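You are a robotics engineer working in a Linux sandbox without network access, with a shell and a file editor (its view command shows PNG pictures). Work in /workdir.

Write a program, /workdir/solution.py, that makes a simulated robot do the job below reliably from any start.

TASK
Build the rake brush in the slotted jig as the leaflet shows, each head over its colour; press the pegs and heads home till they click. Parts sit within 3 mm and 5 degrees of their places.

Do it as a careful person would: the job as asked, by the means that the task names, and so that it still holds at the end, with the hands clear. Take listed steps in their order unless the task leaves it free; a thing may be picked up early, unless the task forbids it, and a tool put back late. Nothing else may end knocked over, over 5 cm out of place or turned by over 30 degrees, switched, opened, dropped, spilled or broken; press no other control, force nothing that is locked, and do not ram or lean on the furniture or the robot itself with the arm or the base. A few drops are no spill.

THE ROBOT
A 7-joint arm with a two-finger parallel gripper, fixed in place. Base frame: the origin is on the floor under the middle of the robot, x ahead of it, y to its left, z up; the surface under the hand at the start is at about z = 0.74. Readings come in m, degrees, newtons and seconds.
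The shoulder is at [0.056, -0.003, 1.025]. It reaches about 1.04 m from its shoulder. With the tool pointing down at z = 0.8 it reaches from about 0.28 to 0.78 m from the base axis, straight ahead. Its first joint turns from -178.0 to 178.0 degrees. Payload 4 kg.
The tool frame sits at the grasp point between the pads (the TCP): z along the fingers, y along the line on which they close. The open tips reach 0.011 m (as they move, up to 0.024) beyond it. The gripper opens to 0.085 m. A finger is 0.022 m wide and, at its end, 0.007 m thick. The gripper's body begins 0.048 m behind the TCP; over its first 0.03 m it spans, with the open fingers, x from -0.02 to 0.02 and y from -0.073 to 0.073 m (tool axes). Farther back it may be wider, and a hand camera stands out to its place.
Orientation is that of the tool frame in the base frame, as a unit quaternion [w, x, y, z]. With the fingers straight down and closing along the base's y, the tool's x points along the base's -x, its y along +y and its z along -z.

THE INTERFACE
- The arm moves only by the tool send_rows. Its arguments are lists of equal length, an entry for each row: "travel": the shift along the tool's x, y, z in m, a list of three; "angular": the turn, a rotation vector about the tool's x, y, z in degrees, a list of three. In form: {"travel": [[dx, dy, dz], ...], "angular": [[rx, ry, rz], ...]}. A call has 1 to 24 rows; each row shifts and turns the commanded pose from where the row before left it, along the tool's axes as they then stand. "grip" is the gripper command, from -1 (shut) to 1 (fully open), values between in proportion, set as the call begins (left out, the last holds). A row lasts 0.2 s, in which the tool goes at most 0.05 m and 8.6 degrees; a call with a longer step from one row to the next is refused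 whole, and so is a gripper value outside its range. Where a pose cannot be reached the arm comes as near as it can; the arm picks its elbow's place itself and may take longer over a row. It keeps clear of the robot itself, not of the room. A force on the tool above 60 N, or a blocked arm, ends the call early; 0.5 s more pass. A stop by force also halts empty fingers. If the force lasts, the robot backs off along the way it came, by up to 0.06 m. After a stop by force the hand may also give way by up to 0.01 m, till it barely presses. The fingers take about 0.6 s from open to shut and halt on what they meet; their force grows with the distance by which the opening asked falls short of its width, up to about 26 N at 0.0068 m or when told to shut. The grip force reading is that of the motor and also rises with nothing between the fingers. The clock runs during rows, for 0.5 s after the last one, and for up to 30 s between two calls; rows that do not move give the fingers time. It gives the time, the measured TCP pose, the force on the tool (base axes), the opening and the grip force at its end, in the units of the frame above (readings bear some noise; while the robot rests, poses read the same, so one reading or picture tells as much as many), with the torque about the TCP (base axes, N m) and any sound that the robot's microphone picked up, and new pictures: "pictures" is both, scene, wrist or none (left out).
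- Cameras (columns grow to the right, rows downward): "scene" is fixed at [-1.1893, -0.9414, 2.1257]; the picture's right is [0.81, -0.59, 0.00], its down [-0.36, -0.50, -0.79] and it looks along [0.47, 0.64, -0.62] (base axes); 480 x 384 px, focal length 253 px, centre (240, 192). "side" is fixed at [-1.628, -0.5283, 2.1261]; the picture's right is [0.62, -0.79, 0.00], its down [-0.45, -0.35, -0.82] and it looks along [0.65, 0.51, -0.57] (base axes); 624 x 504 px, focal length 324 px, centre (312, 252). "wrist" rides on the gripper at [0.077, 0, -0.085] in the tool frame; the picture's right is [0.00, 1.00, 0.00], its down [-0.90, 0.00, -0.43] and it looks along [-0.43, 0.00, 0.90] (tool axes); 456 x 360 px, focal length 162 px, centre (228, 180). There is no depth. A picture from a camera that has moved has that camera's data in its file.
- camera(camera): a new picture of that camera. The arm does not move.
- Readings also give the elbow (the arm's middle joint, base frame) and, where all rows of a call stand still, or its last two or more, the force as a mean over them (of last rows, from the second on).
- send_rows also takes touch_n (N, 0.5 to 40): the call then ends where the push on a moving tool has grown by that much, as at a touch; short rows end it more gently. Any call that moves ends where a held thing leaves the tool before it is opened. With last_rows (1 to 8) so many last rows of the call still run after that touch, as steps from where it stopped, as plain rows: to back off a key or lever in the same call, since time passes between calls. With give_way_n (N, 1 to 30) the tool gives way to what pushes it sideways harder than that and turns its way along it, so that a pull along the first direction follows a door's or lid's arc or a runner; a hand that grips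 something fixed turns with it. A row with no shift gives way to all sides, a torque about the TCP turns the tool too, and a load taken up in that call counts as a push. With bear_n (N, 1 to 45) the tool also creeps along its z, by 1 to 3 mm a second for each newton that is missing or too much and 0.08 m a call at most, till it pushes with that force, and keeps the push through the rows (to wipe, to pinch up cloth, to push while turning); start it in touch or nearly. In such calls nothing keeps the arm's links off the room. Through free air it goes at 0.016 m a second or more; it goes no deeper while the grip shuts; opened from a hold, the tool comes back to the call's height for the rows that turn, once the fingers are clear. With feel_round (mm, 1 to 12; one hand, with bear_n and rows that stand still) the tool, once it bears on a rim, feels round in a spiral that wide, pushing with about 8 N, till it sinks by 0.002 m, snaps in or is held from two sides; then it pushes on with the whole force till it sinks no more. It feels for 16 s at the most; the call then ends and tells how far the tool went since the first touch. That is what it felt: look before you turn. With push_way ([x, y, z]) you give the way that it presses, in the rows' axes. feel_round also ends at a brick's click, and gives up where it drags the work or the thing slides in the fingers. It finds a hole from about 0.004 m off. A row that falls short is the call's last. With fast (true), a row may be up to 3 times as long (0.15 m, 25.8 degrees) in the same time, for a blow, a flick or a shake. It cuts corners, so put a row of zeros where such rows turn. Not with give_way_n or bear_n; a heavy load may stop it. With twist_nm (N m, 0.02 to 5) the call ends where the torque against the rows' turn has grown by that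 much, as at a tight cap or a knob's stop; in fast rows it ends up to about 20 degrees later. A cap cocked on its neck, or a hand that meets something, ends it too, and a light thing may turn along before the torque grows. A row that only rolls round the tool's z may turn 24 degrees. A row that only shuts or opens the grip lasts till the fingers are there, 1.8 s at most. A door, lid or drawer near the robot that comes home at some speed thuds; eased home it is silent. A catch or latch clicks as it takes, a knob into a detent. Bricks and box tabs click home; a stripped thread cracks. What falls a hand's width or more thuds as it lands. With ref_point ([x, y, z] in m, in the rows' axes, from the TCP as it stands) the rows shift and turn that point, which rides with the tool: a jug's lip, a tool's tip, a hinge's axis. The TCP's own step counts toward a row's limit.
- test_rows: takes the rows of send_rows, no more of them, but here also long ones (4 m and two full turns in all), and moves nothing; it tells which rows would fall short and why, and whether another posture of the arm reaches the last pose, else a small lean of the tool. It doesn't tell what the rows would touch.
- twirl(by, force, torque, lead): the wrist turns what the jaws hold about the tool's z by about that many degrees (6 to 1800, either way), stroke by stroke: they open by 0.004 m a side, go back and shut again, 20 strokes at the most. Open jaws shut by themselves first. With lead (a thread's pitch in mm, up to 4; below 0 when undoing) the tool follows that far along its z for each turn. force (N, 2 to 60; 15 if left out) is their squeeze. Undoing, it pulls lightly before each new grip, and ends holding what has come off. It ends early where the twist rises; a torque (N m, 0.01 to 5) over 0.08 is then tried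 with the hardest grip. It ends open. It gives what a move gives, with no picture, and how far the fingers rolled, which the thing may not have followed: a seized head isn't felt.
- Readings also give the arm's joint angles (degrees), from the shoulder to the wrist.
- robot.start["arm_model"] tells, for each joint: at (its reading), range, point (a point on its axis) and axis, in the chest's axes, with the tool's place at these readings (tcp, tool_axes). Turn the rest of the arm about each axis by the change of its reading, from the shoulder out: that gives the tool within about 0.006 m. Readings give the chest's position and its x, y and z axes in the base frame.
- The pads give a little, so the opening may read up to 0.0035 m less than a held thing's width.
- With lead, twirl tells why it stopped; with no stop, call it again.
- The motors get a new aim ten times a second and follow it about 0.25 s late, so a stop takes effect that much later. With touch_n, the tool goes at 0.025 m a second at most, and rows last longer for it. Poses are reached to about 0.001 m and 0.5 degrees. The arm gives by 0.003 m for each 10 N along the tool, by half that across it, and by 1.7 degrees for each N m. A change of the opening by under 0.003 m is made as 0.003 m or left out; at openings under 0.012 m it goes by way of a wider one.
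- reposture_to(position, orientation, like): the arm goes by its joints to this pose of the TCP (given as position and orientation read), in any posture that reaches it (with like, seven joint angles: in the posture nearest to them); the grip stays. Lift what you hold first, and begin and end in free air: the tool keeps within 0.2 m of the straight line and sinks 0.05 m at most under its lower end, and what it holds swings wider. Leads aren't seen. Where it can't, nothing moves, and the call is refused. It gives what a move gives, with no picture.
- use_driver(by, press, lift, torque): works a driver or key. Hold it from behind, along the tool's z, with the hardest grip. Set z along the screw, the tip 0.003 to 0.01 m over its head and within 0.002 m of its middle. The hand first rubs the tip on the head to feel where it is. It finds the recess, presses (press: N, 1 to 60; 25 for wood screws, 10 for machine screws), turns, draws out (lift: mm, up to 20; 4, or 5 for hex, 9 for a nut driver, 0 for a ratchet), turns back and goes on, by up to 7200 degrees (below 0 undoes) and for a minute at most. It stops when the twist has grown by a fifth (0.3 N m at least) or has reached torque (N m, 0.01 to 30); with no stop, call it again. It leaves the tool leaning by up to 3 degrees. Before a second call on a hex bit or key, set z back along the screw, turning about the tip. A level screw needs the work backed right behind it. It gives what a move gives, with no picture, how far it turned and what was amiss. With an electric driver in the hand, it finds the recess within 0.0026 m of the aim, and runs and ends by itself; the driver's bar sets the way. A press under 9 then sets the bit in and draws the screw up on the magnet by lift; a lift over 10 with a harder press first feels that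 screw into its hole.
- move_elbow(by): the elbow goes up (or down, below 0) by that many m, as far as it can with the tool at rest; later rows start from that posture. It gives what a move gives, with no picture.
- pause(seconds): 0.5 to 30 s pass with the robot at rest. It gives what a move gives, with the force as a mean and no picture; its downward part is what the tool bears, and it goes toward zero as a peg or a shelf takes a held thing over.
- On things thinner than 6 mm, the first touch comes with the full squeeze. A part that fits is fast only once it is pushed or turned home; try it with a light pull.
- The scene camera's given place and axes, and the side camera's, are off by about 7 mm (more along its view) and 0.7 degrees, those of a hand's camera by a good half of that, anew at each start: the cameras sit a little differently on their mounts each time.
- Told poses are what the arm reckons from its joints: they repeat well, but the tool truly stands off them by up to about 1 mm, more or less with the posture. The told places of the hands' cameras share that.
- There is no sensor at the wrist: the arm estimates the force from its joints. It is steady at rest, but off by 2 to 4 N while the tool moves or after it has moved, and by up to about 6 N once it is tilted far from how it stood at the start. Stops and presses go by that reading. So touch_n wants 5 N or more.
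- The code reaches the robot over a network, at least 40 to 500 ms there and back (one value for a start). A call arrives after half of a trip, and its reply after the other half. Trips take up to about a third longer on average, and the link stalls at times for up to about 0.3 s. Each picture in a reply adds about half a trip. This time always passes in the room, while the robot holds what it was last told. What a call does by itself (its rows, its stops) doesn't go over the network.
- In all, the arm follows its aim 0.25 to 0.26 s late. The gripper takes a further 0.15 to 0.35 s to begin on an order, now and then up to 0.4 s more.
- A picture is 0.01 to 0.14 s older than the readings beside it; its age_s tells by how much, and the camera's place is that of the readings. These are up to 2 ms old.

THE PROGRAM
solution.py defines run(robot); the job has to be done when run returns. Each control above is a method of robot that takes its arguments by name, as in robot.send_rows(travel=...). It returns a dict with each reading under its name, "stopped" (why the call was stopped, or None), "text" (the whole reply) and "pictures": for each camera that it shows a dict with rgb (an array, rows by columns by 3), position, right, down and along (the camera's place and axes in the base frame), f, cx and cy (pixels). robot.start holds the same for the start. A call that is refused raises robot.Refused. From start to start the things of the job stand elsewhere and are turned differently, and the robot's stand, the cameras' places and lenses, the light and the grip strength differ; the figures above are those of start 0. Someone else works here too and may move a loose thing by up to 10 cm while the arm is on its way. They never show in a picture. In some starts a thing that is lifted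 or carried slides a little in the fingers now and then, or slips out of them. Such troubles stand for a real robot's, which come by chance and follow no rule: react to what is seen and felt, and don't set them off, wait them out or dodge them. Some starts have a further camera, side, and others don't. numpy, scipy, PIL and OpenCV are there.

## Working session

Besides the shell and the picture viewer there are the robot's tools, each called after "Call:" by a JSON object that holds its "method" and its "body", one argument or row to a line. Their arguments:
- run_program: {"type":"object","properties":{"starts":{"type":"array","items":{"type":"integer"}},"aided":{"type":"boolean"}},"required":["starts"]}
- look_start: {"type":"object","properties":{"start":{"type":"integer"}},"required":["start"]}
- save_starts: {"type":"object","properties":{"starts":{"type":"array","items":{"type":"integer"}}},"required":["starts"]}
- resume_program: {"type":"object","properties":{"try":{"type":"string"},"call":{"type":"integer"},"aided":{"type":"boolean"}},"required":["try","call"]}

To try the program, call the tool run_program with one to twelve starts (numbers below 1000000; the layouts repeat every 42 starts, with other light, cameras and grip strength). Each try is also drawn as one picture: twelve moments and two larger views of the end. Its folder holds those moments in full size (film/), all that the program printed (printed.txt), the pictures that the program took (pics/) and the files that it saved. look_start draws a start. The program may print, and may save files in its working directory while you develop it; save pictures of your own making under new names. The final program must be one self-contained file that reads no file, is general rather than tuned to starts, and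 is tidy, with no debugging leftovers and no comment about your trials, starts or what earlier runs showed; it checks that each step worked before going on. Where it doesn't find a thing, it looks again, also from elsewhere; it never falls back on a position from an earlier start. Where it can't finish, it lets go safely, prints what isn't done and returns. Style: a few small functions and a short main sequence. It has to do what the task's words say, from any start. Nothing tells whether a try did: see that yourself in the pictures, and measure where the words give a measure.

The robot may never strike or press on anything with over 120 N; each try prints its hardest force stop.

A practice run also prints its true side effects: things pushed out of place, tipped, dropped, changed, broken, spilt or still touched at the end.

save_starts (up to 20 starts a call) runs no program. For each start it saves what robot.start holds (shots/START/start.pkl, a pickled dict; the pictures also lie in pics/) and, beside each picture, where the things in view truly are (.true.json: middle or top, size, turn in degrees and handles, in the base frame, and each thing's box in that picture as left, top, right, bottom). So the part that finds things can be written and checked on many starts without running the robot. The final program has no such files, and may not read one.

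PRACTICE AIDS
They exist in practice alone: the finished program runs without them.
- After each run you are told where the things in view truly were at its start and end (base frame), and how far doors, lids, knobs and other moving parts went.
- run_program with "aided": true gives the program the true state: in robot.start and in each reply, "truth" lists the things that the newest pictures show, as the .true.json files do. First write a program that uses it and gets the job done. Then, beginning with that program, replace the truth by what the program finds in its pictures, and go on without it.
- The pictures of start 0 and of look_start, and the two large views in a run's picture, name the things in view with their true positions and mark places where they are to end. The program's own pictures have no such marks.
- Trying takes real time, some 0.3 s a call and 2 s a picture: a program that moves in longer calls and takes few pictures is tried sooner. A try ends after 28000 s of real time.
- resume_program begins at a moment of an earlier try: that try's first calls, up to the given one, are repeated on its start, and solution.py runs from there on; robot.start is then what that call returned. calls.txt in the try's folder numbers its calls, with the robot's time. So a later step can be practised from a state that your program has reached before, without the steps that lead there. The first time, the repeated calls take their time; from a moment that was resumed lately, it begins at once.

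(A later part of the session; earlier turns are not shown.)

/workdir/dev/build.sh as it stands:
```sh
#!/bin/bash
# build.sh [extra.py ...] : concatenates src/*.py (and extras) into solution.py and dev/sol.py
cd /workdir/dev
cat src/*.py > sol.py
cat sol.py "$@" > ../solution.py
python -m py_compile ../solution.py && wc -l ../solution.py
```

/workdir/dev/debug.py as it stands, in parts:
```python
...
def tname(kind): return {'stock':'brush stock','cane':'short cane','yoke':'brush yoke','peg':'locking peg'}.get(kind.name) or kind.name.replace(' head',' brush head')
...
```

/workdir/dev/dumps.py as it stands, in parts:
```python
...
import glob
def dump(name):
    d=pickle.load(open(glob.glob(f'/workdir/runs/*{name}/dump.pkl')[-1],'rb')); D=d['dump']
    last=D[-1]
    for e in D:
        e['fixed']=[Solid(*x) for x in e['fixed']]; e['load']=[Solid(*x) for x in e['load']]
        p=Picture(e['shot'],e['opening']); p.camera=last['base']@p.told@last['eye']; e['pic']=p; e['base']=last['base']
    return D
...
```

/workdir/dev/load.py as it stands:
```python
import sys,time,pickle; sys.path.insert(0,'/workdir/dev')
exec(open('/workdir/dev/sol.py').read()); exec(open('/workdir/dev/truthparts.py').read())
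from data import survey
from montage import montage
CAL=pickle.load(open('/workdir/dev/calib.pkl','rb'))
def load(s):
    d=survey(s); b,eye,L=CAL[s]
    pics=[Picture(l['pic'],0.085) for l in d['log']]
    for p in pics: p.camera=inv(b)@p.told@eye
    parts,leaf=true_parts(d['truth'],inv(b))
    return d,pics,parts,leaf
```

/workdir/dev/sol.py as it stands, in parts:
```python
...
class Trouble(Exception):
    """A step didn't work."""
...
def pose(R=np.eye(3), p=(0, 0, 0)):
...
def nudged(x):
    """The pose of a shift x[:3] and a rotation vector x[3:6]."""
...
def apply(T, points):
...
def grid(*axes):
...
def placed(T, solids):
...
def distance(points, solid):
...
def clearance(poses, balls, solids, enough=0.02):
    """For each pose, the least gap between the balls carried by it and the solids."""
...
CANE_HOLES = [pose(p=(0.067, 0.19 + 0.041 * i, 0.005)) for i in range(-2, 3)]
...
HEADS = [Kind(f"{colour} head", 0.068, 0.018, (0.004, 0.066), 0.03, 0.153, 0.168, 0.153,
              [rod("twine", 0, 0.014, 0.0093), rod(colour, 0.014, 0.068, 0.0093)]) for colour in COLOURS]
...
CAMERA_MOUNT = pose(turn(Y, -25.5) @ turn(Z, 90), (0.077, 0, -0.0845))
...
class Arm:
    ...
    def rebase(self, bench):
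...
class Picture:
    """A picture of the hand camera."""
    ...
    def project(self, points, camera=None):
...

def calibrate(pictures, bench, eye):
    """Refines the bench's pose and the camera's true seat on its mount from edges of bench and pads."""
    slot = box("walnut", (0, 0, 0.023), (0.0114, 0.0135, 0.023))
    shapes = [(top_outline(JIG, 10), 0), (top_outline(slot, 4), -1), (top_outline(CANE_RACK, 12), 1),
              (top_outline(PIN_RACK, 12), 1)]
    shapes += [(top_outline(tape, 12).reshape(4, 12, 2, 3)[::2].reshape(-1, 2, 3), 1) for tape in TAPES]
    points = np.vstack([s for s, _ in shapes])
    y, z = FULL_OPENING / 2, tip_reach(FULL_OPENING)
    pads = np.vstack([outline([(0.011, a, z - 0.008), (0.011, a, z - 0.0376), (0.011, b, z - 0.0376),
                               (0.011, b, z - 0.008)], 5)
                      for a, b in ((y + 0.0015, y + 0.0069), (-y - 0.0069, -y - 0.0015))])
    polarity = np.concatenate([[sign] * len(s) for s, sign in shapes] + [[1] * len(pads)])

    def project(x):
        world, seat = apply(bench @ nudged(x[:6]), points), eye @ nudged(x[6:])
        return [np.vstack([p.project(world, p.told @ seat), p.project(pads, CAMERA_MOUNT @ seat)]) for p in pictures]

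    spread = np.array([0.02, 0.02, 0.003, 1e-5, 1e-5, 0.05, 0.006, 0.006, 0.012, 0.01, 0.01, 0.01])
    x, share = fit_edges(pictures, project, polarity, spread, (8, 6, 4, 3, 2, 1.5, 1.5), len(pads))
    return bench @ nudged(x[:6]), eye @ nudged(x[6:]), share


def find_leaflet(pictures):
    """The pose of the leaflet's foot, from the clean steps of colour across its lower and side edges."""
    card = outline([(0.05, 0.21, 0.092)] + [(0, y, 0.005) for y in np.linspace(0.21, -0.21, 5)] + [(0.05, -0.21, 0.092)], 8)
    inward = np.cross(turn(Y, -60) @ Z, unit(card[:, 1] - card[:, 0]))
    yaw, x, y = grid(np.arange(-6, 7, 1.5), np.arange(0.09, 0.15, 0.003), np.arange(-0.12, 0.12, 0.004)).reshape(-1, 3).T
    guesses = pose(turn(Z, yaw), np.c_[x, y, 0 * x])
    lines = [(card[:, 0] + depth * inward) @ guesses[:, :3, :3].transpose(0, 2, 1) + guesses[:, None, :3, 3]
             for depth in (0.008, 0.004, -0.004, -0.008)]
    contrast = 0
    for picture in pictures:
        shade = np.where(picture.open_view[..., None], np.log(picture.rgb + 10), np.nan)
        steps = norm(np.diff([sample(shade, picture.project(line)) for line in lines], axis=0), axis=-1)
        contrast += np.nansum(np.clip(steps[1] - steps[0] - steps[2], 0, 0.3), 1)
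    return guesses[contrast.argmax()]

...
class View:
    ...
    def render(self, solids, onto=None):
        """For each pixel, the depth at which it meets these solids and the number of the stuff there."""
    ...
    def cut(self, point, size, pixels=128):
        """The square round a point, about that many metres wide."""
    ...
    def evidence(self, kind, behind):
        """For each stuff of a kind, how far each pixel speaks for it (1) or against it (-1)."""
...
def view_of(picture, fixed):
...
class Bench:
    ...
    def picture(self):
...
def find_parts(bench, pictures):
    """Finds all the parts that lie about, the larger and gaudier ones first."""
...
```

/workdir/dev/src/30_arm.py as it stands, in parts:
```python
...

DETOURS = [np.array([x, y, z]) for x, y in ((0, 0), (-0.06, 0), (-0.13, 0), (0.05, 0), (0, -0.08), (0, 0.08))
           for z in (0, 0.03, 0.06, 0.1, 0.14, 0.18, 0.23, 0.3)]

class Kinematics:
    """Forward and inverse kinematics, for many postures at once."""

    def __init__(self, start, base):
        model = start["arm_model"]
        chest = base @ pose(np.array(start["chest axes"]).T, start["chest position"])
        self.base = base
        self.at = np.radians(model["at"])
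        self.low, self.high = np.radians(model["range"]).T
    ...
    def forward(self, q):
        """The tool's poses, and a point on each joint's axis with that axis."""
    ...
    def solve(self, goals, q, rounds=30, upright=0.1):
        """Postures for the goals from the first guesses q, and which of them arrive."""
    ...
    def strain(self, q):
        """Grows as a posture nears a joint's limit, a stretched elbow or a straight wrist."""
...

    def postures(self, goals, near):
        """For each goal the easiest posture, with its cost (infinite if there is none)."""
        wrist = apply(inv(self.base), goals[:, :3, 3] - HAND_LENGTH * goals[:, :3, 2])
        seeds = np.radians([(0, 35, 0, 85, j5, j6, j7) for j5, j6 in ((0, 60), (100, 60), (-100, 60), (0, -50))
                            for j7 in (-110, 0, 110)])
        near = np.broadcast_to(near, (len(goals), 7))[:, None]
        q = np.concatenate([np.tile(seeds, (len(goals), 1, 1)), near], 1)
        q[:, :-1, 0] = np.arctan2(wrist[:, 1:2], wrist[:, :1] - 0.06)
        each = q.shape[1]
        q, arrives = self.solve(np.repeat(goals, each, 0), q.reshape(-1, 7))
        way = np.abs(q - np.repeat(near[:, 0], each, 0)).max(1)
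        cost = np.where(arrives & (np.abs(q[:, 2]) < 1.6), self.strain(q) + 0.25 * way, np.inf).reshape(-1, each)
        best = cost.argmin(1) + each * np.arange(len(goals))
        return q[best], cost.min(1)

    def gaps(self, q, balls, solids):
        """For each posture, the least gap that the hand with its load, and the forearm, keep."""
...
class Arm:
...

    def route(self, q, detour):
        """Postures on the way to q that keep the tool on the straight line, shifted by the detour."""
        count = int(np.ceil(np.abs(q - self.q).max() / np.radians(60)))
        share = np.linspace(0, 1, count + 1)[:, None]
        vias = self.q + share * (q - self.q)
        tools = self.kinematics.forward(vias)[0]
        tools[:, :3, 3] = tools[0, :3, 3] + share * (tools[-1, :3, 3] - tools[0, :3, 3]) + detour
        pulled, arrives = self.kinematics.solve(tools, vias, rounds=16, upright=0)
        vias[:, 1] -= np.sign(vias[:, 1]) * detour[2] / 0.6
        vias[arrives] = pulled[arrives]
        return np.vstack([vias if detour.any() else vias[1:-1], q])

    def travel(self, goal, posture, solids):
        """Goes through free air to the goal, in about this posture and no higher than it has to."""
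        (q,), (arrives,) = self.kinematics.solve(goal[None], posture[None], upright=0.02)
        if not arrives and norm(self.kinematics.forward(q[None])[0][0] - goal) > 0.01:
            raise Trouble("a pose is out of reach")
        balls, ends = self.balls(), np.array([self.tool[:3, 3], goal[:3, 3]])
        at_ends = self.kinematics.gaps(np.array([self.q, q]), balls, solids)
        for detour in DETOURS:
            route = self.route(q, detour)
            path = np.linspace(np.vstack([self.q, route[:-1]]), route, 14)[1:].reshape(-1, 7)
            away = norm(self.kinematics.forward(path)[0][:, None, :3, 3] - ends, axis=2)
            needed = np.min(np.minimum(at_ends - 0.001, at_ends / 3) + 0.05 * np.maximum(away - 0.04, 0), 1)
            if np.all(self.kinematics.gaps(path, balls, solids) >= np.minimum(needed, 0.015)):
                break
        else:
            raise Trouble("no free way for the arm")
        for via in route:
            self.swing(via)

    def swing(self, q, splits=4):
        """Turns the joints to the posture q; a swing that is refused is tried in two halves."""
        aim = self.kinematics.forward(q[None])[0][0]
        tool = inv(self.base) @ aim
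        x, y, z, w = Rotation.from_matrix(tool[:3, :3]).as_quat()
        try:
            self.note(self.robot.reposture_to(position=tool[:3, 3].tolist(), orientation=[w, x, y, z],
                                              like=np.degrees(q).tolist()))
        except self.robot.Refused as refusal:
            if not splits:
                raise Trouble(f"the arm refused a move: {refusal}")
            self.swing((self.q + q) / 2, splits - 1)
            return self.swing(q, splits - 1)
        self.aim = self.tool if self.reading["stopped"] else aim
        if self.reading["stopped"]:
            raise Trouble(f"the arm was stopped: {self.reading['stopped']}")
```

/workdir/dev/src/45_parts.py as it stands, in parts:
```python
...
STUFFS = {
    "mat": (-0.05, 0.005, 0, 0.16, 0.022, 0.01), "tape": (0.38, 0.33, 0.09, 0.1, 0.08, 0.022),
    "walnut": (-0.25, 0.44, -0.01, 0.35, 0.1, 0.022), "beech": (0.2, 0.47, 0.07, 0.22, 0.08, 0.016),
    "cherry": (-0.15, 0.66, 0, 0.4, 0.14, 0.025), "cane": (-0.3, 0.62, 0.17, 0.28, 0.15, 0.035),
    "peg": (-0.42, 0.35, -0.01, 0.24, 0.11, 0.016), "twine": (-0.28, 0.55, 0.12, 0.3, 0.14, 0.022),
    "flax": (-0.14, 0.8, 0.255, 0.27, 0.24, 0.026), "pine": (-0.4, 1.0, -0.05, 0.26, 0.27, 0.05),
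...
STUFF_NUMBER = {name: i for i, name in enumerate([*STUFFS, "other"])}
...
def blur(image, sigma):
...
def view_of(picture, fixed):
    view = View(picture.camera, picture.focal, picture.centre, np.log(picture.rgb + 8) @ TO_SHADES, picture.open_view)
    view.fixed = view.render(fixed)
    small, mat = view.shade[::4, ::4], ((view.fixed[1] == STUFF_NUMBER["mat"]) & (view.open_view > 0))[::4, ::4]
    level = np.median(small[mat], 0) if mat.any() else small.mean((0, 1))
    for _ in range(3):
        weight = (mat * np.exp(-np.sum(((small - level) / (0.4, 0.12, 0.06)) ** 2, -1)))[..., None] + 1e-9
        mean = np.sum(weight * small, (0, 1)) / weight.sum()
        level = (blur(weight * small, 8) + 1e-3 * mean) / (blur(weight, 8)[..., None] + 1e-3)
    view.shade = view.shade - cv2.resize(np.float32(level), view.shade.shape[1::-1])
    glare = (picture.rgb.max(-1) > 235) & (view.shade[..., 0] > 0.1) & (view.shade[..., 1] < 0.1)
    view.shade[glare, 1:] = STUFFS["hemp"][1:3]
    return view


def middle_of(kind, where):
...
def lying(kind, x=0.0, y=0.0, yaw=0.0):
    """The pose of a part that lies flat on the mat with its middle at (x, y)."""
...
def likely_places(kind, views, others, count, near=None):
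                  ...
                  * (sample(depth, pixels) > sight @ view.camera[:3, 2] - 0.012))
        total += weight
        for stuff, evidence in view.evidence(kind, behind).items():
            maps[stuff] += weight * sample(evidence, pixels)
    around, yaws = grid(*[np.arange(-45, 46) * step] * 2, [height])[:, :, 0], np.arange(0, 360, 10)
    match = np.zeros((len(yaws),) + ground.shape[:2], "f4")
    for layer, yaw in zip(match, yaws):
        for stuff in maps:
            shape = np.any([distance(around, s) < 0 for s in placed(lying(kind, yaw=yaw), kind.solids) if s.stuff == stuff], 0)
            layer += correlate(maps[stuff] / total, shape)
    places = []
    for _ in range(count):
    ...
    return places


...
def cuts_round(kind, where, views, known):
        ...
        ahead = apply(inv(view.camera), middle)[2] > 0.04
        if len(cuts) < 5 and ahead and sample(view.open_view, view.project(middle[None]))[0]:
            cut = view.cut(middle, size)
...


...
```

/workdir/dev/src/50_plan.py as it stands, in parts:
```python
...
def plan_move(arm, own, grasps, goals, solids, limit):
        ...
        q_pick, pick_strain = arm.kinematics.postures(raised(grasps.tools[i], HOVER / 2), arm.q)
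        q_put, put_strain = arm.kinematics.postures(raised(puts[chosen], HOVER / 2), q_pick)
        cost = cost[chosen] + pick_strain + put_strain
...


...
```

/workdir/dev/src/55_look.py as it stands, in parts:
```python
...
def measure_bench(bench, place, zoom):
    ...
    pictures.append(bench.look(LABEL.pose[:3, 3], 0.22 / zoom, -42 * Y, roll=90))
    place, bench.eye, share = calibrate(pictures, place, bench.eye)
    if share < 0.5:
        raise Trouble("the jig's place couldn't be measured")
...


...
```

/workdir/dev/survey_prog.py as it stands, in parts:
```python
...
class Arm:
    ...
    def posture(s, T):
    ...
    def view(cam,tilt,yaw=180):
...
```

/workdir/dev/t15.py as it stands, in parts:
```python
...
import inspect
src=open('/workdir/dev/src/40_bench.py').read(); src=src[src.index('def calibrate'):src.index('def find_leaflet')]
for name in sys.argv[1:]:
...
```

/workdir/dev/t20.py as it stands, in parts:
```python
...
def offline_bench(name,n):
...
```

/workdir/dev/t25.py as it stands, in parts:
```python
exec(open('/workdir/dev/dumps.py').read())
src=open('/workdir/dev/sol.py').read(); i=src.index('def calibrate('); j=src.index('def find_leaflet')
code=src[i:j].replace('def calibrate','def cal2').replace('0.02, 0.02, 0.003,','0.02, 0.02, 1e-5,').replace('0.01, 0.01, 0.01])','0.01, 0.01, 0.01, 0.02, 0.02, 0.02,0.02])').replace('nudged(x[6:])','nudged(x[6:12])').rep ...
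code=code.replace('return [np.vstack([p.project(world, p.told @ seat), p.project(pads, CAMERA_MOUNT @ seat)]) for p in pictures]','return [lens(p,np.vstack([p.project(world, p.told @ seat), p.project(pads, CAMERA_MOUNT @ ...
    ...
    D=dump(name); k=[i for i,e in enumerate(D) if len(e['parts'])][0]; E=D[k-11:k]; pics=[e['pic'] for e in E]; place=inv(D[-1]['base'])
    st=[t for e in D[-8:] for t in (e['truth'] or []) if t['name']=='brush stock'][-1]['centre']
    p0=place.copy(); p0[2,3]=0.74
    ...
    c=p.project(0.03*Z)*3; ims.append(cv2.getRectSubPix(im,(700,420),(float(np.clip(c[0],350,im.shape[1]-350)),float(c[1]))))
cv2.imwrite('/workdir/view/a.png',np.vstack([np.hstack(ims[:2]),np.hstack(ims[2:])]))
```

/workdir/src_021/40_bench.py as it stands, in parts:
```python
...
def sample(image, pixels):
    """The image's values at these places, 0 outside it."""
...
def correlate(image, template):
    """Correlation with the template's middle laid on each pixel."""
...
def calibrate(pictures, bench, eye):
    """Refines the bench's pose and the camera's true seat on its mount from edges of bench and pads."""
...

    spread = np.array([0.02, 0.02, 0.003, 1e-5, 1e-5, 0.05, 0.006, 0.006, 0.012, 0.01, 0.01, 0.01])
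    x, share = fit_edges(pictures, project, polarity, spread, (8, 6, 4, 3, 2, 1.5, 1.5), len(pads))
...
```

```bash
cd /workdir/runs; cat > ../dev/carry.py <<'EOF'
import sys,re,glob,numpy as np
rows=[]
for f in sorted(sum([glob.glob(f'/workdir/runs/{p}/log.txt') for p in sys.argv[1:]],[])):
    on=False
    for l in open(f):
        if l.startswith('   held'): on=True; kind=l.split()[1]; zs=[]; ts=[]; xs=[]; ref=0
        elif on and (l.startswith('   hover') or l.startswith('!!')):
            on=False
            if zs: rows.append((kind,max(zs),ts[-1]-ts[0],min(xs),ref,f.split('/')[-2]))
        elif on and 'REFUSED' in l: ref+=1
        elif on and l.startswith('   #'):
            m=re.search(r't(\d+) .*?\[(.*?)\]',l); p=eval(m.group(2)); zs.append(p[2]); xs.append(p[0]); ts.append(int(m.group(1)))
for k in sorted({r[0] for r in rows}):
    R=[r for r in rows if r[0]==k]; print(k,len(R),'z',np.percentile([r[1] for r in R],[10,50,75,90,100]).round(),'t',np.percentile([r[2] for r in R],[10,50,90,100]).round(),'minx',min(r[3] for r in R),'refused',sum(r[4]>0 for r in R))
EOF
python ../dev/carry.py '021*' '022*'
```

```text
cane 80 z [206. 208. 236. 237. 237.] t [1. 2. 7. 9.] minx -1.6 refused 0
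flax 21 z [ 94. 251. 321. 326. 435.] t [ 5.  9. 15. 21.] minx -192.6 refused 1
heather 20 z [ 66. 284. 327. 360. 409.] t [ 4. 10. 17. 18.] minx -200.5 refused 1
hemp 22 z [ 62. 257. 281. 321. 378.] t [ 3.  9. 16. 18.] minx -185.3 refused 0
peg 58 z [ 63. 196. 230. 260. 300.] t [ 4.  8. 15. 16.] minx -156.2 refused 3
pine 19 z [148. 327. 328. 360. 519.] t [ 9. 12. 16. 19.] minx -206.4 refused 1
rush 20 z [ 65. 301. 344. 377. 448.] t [ 3.  9. 16. 18.] minx -152.2 refused 1
stock 16 z [148. 153. 154. 165. 183.] t [12. 12. 14. 14.] minx -144.2 refused 0
yoke 18 z [246. 314. 315. 316. 373.] t [ 5.  6.  9. 22.] minx -160.4 refused 1
```

```bash
cd /workdir/dev; grep -n "hemp" ../runs/022_start12/log.txt | head -30 | cut -c1-110; cat > t26.py <<'EOF'
exec(open('/workdir/dev/dumps.py').read())
D=dump('022_start12'); k=HEADS[4]; tiles=[]
E=[e for e in D if e['n'] in (414,416,438,436)]+[e for e in D if 500>e['n']>470][:12]
true=np.array([0.078,-0.265,0.009])
E=sorted(E,key=lambda e:norm(e['pic'].camera[:3,3]-true))[:6]
for e in E:
    v=view_of(e['pic'],e['fixed']); c=v.cut(true,0.16,200); g,b=c.render(e['fixed']); ev=c.evidence(k,b)
    zoom=c.focal/v.focal; warp=np.c_[zoom*np.eye(2),c.centre-zoom*v.centre]
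    im=cv2.warpAffine(e['shot']['rgb'][...,::-1].copy(),warp,(200,200)); cv2.putText(im,str(e['n']),(2,14),0,0.5,(0,0,255),1)
    t=np.dstack([128+127*ev['hemp'],128+127*ev['hemp'],128+127*np.maximum(ev['twine'],ev['hemp'])]).astype('u1')
    tiles.append(np.vstack([im,t])); print(e['n'],im[100,100],im[60,140],im[140,60],c.shade[100,100])
cv2.imwrite('/workdir/view/a.png',np.hstack(tiles))
EOF
python t26.py
```

```text
37:label ['hemp head', 'heather head', 'rush head', 'pine head', 'flax head']
38:    fit hemp head 0.16 [88.0, -315.0, 9.0]
39:    fit hemp head 0.16 [120.0, -316.0, 9.0]
40:    fit hemp head 0.15 [79.0, -315.0, 9.0]
41:  find hemp head 0.16 [88.0, -315.0, 9.0] 2.6s
528:== mount hemp head
534:    fit hemp head 0.25 [97.0, -318.0, 9.0]
535:    fit hemp head 0.24 [102.0, -318.0, 9.0]
536:    fit hemp head 0.24 [98.0, -319.0, 9.0]
537:    fit hemp head 0.2 [116.0, -318.0, 9.0]
538:  find hemp head 0.24 [98.0, -319.0, 9.0] 1.0s
539:  located hemp head [97.0, -318.0, 9.0] true-est [-19.2, 53.2, 0.4] tilt 90/90 2.9s
546:!! pick the fingers missed the hemp head
570:    fit hemp head 0.23 [142.0, -315.0, 9.0]
571:    fit hemp head 0.2 [123.0, -315.0, 9.0]
572:    fit hemp head 0.2 [159.0, -316.0, 9.0]
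573:  find hemp head 0.23 [142.0, -315.0, 9.0] 2.5s
582:== mount hemp head
589:    fit hemp head -0.05 [145.0, -319.0, 9.0]
590:    fit hemp head 0.15 [205.0, -319.0, 9.0]
591:    fit hemp head 0.05 [193.0, -318.0, 9.0]
592:    fit hemp head -0.11 [110.0, -319.0, 9.0]
593:  find hemp head 0.15 [205.0, -319.0, 9.0] 1.1s
616:    fit hemp head -0.34 [120.0, -319.0, 9.0]
617:    fit hemp head 0.36 [77.0, -265.0, 9.0]
618:    fit hemp head -0.38 [116.0, -318.0, 9.0]
619:  find hemp head 0.36 [77.0, -265.0, 9.0] 2.9s
628:== mount hemp head
635:    fit hemp head 0.51 [77.0, -266.0, 9.0]
636:  located hemp head [77.0, -266.0, 9.0] true-est [0.7, 0.3, 0.4] tilt 90/90 2.3s
414 [208 229 235] [172 183 198] [143 206 243] [0.25352058 0.00210346 0.02731751]
483 [255 255 255] [168 180 193] [138 201 248] [0.32733855 0.115      0.025     ]
475 [235 250 255] [201 226 235] [155 165 178] [0.24069683 0.115      0.025     ]
477 [198 224 238] [144 154 165] [175 185 199] [0.09057031 0.04615446 0.03347966]
416 [214 230 236] [166 175 190] [155 167 182] [0.21686555 0.0931327  0.02595209]
488 [0 0 0] [0 0 0] [0 0 0] [0. 0. 0.]
```

View /workdir/view/a.png

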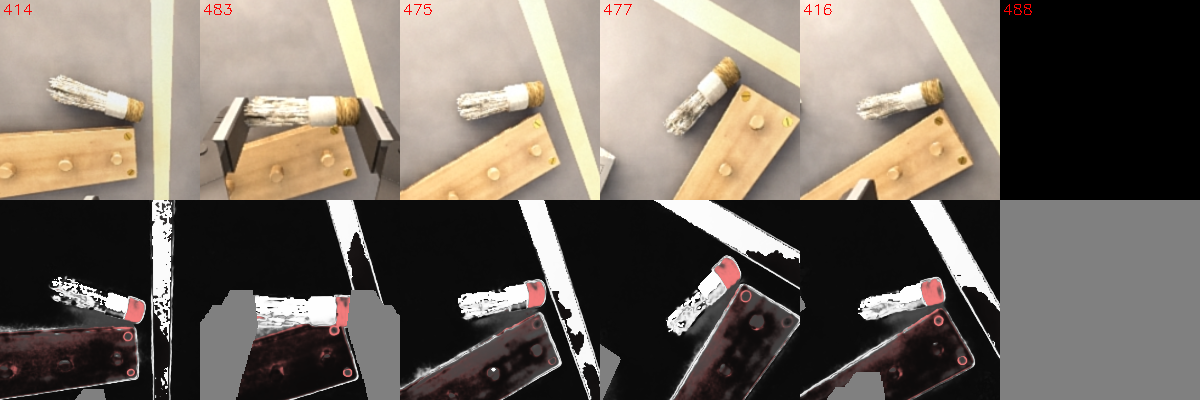

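```bash
cd /workdir/dev; cat > ed.py <<'EOF'
def sub(f,a,b):
    s=open('/workdir/dev/src/'+f).read(); assert s.count(a)==1,(f,a,s.count(a)); open('/workdir/dev/src/'+f,'w').write(s.replace(a,b))
def between(f,a,b,new):
    s=open('/workdir/dev/src/'+f).read(); i=s.index(a); j=s.index(b,i) if b else len(s); open('/workdir/dev/src/'+f,'w').write(s[:i]+new+s[j:])
EOF
python - <<'EOF'
exec(open('ed.py').read())
sub('45_parts.py','''    glare = (picture.rgb.max(-1) > 235) & (view.shade[..., 0] > 0.1) & (view.shade[..., 1] < 0.1)
''','''    light, warm, green = np.moveaxis(view.shade, 2, 0)
    glare = (picture.rgb.max(-1) > 235) & (light > 0.1) & (warm < 0.1) & (green < 0.045)
''')
EOF
cat > t27.py <<'EOF'
exec(open('/workdir/dev/t20.py').read().split("if __name__")[0])
import sys
for name in sys.argv[1:]:
    D=dump(name); k=[i for i,e in enumerate(D) if len(e['parts'])][0]; E=D[k-11:k]; b=offline_bench(name,D[k]['n'])
    T=[t for e in E for t in e['truth'] or []]
    for p,h in zip(b.parts[1:6],CANE_HOLES): p.racked=True
    out=[]; _f=find
    def find(kind,*a):
        r=_f(kind,*a); m=middle_of(kind,r[0]); L=[norm(apply(D[k]['base'],t['centre'])-m) for t in T if t['name']==tname(kind)]
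        err=min(L)*1000 if L else -1
        if err>4 or err<0 or r[1]<0.35: out.append('%s %.2f err %.0f'%(kind.name,r[1],err))
        return r
    find_parts(b,[e['pic'] for e in E]); find=_f; print(name,out,flush=True)
EOF
./build.sh debug.py; (python t27.py 022_start{12,13,14,15,16,17,18,19} > /tmp/a.txt &  python t27.py 021_start{0,2,3,4,7,9,10,11} > /tmp/b.txt; wait); cat /tmp/a.txt /tmp/b.txt
```

```text
Shell command timed out.
Tool interaction exceeded 880.0 seconds.
```

```bash

```

```text
(no output)
```

```bash
pkill -f t27.py; cat /tmp/a.txt /tmp/b.txt; free -m; ls -la /workdir/runs/022_start19/dump.pkl; df -h /workdir | tail -1; du -sh /workdir/runs
```

```text
022_start12 ['hemp head 0.14 err 106']
022_start13 ['heather head 0.40 err 6']
022_start14 []
022_start15 []
022_start16 []
022_start17 []
022_start18 ['hemp head 0.73 err 4', 'heather head 0.63 err 10', 'flax head 0.60 err 4', 'peg 0.60 err 5', 'peg 0.68 err 4']
021_start0 []
021_start2 []
021_start3 []
021_start4 []
021_start7 ['heather head 0.38 err 5']
021_start9 []
               total        used        free      shared  buff/cache   available
Mem:            3984         286        3780          13          83        3697
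Swap:              0           0           0
-rw-r--r-- 1 agent agent 342039124 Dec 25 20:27 /workdir/runs/022_start19/dump.pkl
/dev/vda        252G  5.0G   77G   7% /
3.4G	/workdir/runs
```

```bash
cd /workdir/dev; python - <<'EOF'
s=open('dumps.py').read()
s=s.replace("def dump(name):","""class Lazy(dict):
    def __missing__(e,k):
        if k!='pic': raise KeyError(k)
        p=Picture(e['shot'],e['opening']); p.camera=e['base']@p.told@e['eye']; e['pic']=p; return p
def dump(name):""").replace("D=d['dump']","D=[Lazy(e) for e in d['dump']]").replace("p=Picture(e['shot'],e['opening']); p.camera=last['base']@p.told@last['eye']; e['pic']=p; e['base']=last['base']","e['base']=last['base']; e['eye']=last['eye']")
open('dumps.py','w').write(s)
s=open('t26.py').read()
s=s.replace("E=[e for e in D if e['n'] in (414,416,438,436)]+[e for e in D if 500>e['n']>470][:12]","E=D[2:10]+[e for e in D if e['n'] in (414,438,436)]").replace("v=view_of(e['pic'],e['fixed'])","v=view_of(e['pic'],D[-1]['fixed'])").replace("c.render(e['fixed'])","c.render(D[-1]['fixed'])").replace("im[100,100],im[60,140],im[140,60],c.shade[100,100]","[(im[v,u].tolist(),c.shade[v,u].round(2).tolist()) for u,v in np.int32(np.clip(c.project(np.array([[0.1,-0.32,0],[0.05,-0.32,0]])),0,199))]")
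open('t26.py','w').write(s)
EOF
rm -rf ../runs/020_*/dump.pkl; timeout 200 python t26.py
```

```text
414 [([206, 237, 234], [0.2800000011920929, -0.009999999776482582, 0.07999999821186066]), ([190, 233, 235], [0.3400000035762787, 0.07999999821186066, 0.10000000149011612])]
438 [([211, 238, 235], [0.27000001072883606, -0.029999999329447746, 0.07000000029802322]), ([188, 232, 235], [0.3100000023841858, 0.10000000149011612, 0.10000000149011612])]
15 [([213, 239, 237], [0.27000001072883606, -0.019999999552965164, 0.05999999865889549]), ([193, 234, 235], [0.3100000023841858, 0.07000000029802322, 0.10000000149011612])]
17 [([221, 252, 248], [0.25999999046325684, -0.009999999776482582, 0.07000000029802322]), ([205, 250, 252], [0.3100000023841858, 0.07999999821186066, 0.10000000149011612])]
436 [([0, 0, 0], [0.0, 0.0, 0.0]), ([187, 229, 231], [0.3499999940395355, 0.07000000029802322, 0.10000000149011612])]
13 [([0, 0, 0], [0.0, 0.0, 0.0]), ([211, 253, 254], [0.36000001430511475, 0.05999999865889549, 0.09000000357627869])]
```

View /workdir/view/a.png

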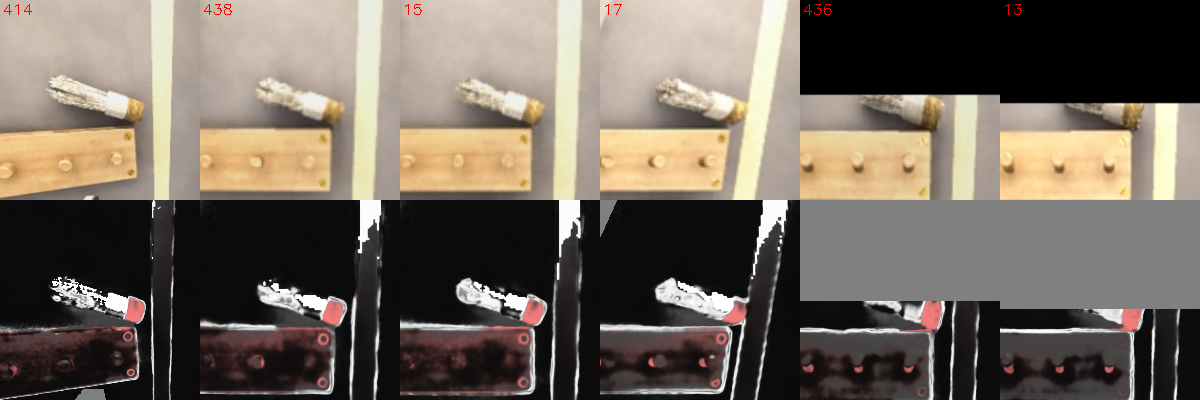

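```bash
cd /workdir/dev; python - <<'EOF'
exec(open('ed.py').read())
sub('45_parts.py','''    view.shade[glare, 1:] = STUFFS["hemp"][1:3]
''','''    view.shade[glare, 1:] = STUFFS["hemp"][1:3]
    view.open_view = view.open_view * ~(glare & (blur(view.fixed[1] == STUFF_NUMBER["tape"], 1) > 0.1))
''')
sub('45_parts.py','''            shape = np.any([distance(around, s) < 0 for s in placed(lying(kind, yaw=yaw), kind.solids) if s.stuff == stuff], 0)
            layer += correlate(maps[stuff] / total, shape)
''','''            solids = [s for s in placed(lying(kind, yaw=yaw), kind.solids) if s.stuff == stuff]
            shape = np.any([distance(around, s) < 0 for s in solids], 0)
            layer += correlate(maps[stuff] / total, shape) / np.sqrt(shape.sum())
''')
sub('45_parts.py','''sample(view.open_view, view.project(middle[None]))[0]:''','''sample(blur(view.open_view, 4), view.project(middle[None]))[0] > 0.3:''')
sub('40_bench.py','0.02, 0.02, 0.003,','0.02, 0.02, 1e-5,')
sub('55_look.py','''    place, bench.eye, share = calibrate(pictures, place, bench.eye)
''','''    place, bench.eye, share = calibrate(pictures, place, np.eye(4))
''')

# --- travel
between('30_arm.py','DETOURS = ','class Kinematics','''DETOURS = sorted(grid((0, -0.05, 0.05), (0, -0.08, 0.08), np.arange(0, 0.42, 0.03)).reshape(-1, 3),
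                 key=lambda detour: np.abs(detour) @ (2.1, 2.2, 1))


''')
between('30_arm.py','    def route(self','    def swing','''    def route(self, q, detour):
        """Postures on the way to q along the straight line, shifted aside and kept above its lower end by the detour."""
        count = int(np.ceil(np.abs(q - self.q).max() / np.radians(50)))
        share = np.linspace(0, 1, count + 1)[:, None]
        vias = self.q + share * (q - self.q)
        tools = self.kinematics.forward(vias)[0]
        line = tools[0, :3, 3] + share * (tools[-1, :3, 3] - tools[0, :3, 3])
        lifts = np.maximum(line[:, 2].min() + detour[2] - line[:, 2], 0)
        tools[:, :3, 3] = line + detour * (1, 1, 0) + np.outer(lifts, Z)
        pulled, arrives = self.kinematics.solve(tools, vias, rounds=16, upright=0)
        vias[:, 1] -= np.sign(vias[:, 1]) * lifts / 0.6
        vias[arrives] = pulled[arrives]
        wanted = norm(tools[:, :3, 3] - line, axis=1) > 0.005
        wanted[1:-1] = True
        return np.vstack([vias[wanted], q])

    def travel(self, goal, posture, solids):
        """Goes through free air to the goal, in about this posture and no higher than it has to."""
        (q,), _ = self.kinematics.solve(goal[None], posture[None], upright=0.02)
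        ends, balls = np.array([self.q, q]), self.balls()
        tools = self.kinematics.forward(ends)[0]
        if norm(tools[1] - goal) > 0.01:
            raise Trouble("a pose is out of reach")
        near = [clearance(tools, balls, [s]).min() < 0.004 for s in solids]
        groups = [[s for s, n in zip(solids, near) if not n]] + [[s] for s, n in zip(solids, near) if n]
        at_ends = [self.kinematics.gaps(ends, balls, group) for group in groups]
        for detour in DETOURS:
            route = self.route(q, detour)
            path = np.linspace(np.vstack([self.q, route[:-1]]), route, 14)[1:].reshape(-1, 7)
            away = norm(self.kinematics.forward(path)[0][:, None, :3, 3] - tools[:, :3, 3], axis=2)
            more = 0.05 * np.maximum(away - 0.04, 0)
            needed = [np.min(np.minimum(gap - 0.001, gap / 3) + more, 1).clip(max=0.015) for gap in at_ends]
            if all(np.all(self.kinematics.gaps(path, balls, group) >= n) for group, n in zip(groups, needed)):
                for via in route:
                    self.swing(via)
                return
        raise Trouble("no free way for the arm")

''')
sub('30_arm.py','''    def postures(self, goals, near):
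        """For each goal the easiest posture, with its cost (infinite if there is none)."""''','''    def postures(self, goals, near, calm=0.0):
        """For each goal the easiest posture and its cost (infinite if none); "calm" prices swings of the wrist."""''')
sub('30_arm.py','''        way = np.abs(q - np.repeat(near[:, 0], each, 0)).max(1)
        cost = np.where(arrives & (np.abs(q[:, 2]) < 1.6), self.strain(q) + 0.25 * way, np.inf).reshape(-1, each)
''','''        way = np.abs(q - np.repeat(near[:, 0], each, 0))
        cost = self.strain(q) + 0.25 * way.max(1) + calm * np.maximum(way[:, [2, 4, 5]].sum(1) - 2, 0)
        cost = np.where(arrives & (np.abs(q[:, 2]) < 1.6), cost, np.inf).reshape(-1, each)
''')
sub('50_plan.py','HOVER / 2), q_pick)','HOVER / 2), q_pick, calm=0.5)')
EOF
./build.sh debug.py; timeout 500 python t27.py 022_start{12,13,14,15,16,17,18} 021_start{0,2,3,4,7,9,10,11}
```

```text
1405 ../solution.py
022_start12 []
022_start13 []
022_start14 []
022_start15 []
022_start16 []
022_start17 []
022_start18 ['hemp head 0.73 err 4', 'heather head 0.63 err 10', 'flax head 0.61 err 4', 'peg 0.60 err 5', 'peg 0.68 err 4']
021_start0 []
021_start2 []
021_start3 []
021_start4 []
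021_start7 ['heather head 0.38 err 5']
021_start9 []
021_start10 []
021_start11 []
```

```bash
cd /workdir/dev; cat > t28.py <<'EOF'
exec(open('/workdir/dev/t20.py').read().split("if __name__")[0])
import sys
src=open('/workdir/dev/sol.py').read(); i=src.index('def calibrate('); j=src.index('def find_leaflet')
code=src[i:j].replace('def calibrate','def cal2').replace('0.01, 0.01, 0.01])','0.01, 0.01, 0.01]+EXTRA)').replace('nudged(x[6:])','nudged(x[6:12])').replace('), share','), share, x[12:]')
code=code.replace('p.project(world, p.told @ seat)','p.project(world, fix(p,x[12:]) @ p.told @ seat)')
exec(code)
def fixj(p,d):
    w=d@p.axes; return pose(Rotation.from_rotvec(w).as_matrix(),d@np.cross(p.points,p.axes))
def fixf(p,d):
    return pose(p=d[3*p.i:3*p.i+3])
for name in sys.argv[1:]:
    D=dump(name); k=[i for i,e in enumerate(D) if len(e['parts'])][0]; E=D[k-11:k]; pics=[e['pic'] for e in E]; place=inv(D[-1]['base'])
    b=offline_bench(name,D[k]['n']); b.arm.rebase(np.eye(4)); K=b.arm.kinematics
    for i,p in enumerate(pics):
        q=K.postures((p.told@inv(CAMERA_MOUNT))[None],np.radians([0,35,0,85,0,60,0]))[0]; _,pts,ax=K.forward(q); p.points,p.axes,p.i=pts[0],ax[0],i
    st=[t for e in D[-8:] for t in (e['truth'] or []) if t['name']=='brush stock'][-1]['centre']
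    p0=place.copy(); p0[2,3]=0.74
    f=lambda r:'%.2f xy %s eye %s'%(r[2],((r[0][:2,3]-st[:2])*1000).round(1),(r[1][:3,3]*1000).round(1))
    fix=fixj; EXTRA=[1e-7]*7; a=cal2(pics,p0,np.eye(4)); EXTRA=[0.002]*7; c=cal2(pics,p0,np.eye(4))
    print(name[4:],f(a),'|',f(c),np.degrees(c[3]).round(2))
    if name.endswith('18'):
        fix=fixf; EXTRA=[0.002]*33; c=cal2(pics,p0,np.eye(4)); print(f(c)); print((c[3].reshape(-1,3)*1000).round(1).T)
EOF
timeout 500 python t28.py 022_start{12,15,18} 021_start{0,7,9}
```

```text
start12 0.89 xy [-0.8  0.1] eye [-0.4  1.9 -1. ] | 0.90 xy [-0.1  0.3] eye [-0.4  1.6 -0.5] [ 0.   -0.04 -0.03 -0.03  0.01  0.01  0.01]
start15 0.92 xy [0.9 0.7] eye [ 1.2  1.2 -3.8] | 0.92 xy [0.4 0.4] eye [ 1.2  1.3 -3.6] [ 0.   -0.04  0.04  0.03  0.    0.03 -0.04]
start18 0.67 xy [-2.6  1.2] eye [-1.7  1.2 -8.8] | 0.92 xy [-0.2  2.2] eye [-1.6  0.  -6.5] [-0.   -0.24 -0.15 -0.08  0.07 -0.01  0.01]
0.89 xy [-2.7  1. ] eye [-1.9  1.5 -9.3]
[[-0.3  0.3 -0.1 -0.2 -0.1  0.1  0.2 -0.1 -0.7 -0.6  1.6]
 [ 1.4  0.8 -0.7 -1.2 -0.9 -0.5  0.6  0.8 -0.5 -0.2  0.4]
 [-0.9  0.3  0.7  0.2  0.4  0.4  0.3 -0.9  0.1 -0.4  1.7]]
start0 0.90 xy [0.1 0.7] eye [ 0.4 -1.2 12. ] | 0.94 xy [0.3 0.5] eye [ 0.2 -1.8 13.3] [-0.   -0.17  0.02  0.06 -0.04 -0.01 -0.05]
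start7 0.87 xy [-0.9 -0.5] eye [ 3.  -0.3  4. ] | 0.93 xy [ 0.1 -1. ] eye [ 3.2 -0.7  4.8] [ 0.   -0.08  0.   -0.05  0.03  0.01  0.01]
start9 0.89 xy [1.  0.7] eye [-1.  -1.6 -3.1] | 0.91 xy [ 0.4 -0.1] eye [-0.7 -1.6 -3.5] [-0.    0.01  0.06  0.04  0.1   0.02  0.  ]
```

```bash
cd /workdir; ls dev dev/src; wc -l dev/src/*
```

```text
dev:
build.sh
cache
calib.pkl
calib1.py
calib2.py
carry.py
ctx.sh
data.py
debug.py
dettest.py
dumps.py
ed.py
edge0.py
exp1.py
exp2.py
exp3.py
exp4.py
exp5.py
geo1.py
geo2.npy
geo2.py
geo3.npy
geo3.py
geo4.py
geo5.py
kin.py
lab.py
leaf.py
lib0.py
load.py
montage.py
plantest.py
plot.py
prep.py
sol.py
src
stats.pkl
stats.py
survey_prog.py
t1.py
t10.py
t11.py
t12.py
t13.py
t14.py
t15.py
t16.py
t17.py
t18.py
t19.py
t2.py
t20.py
t21.py
t22.py
t23.py
t24.py
t25.py
t26.py
t27.py
t28.py
t3.py
t4.py
t5.py
t6.py
t7.py
t8.py
t9.py
truth.py
truthparts.py

dev/src:
10_base.py
20_models.py
30_arm.py
40_bench.py
45_parts.py
50_plan.py
55_look.py
60_steps.py
  134 dev/src/10_base.py
   75 dev/src/20_models.py
  187 dev/src/30_arm.py
  164 dev/src/40_bench.py
  213 dev/src/45_parts.py
  166 dev/src/50_plan.py
  154 dev/src/55_look.py
  229 dev/src/60_steps.py
 1322 total
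```

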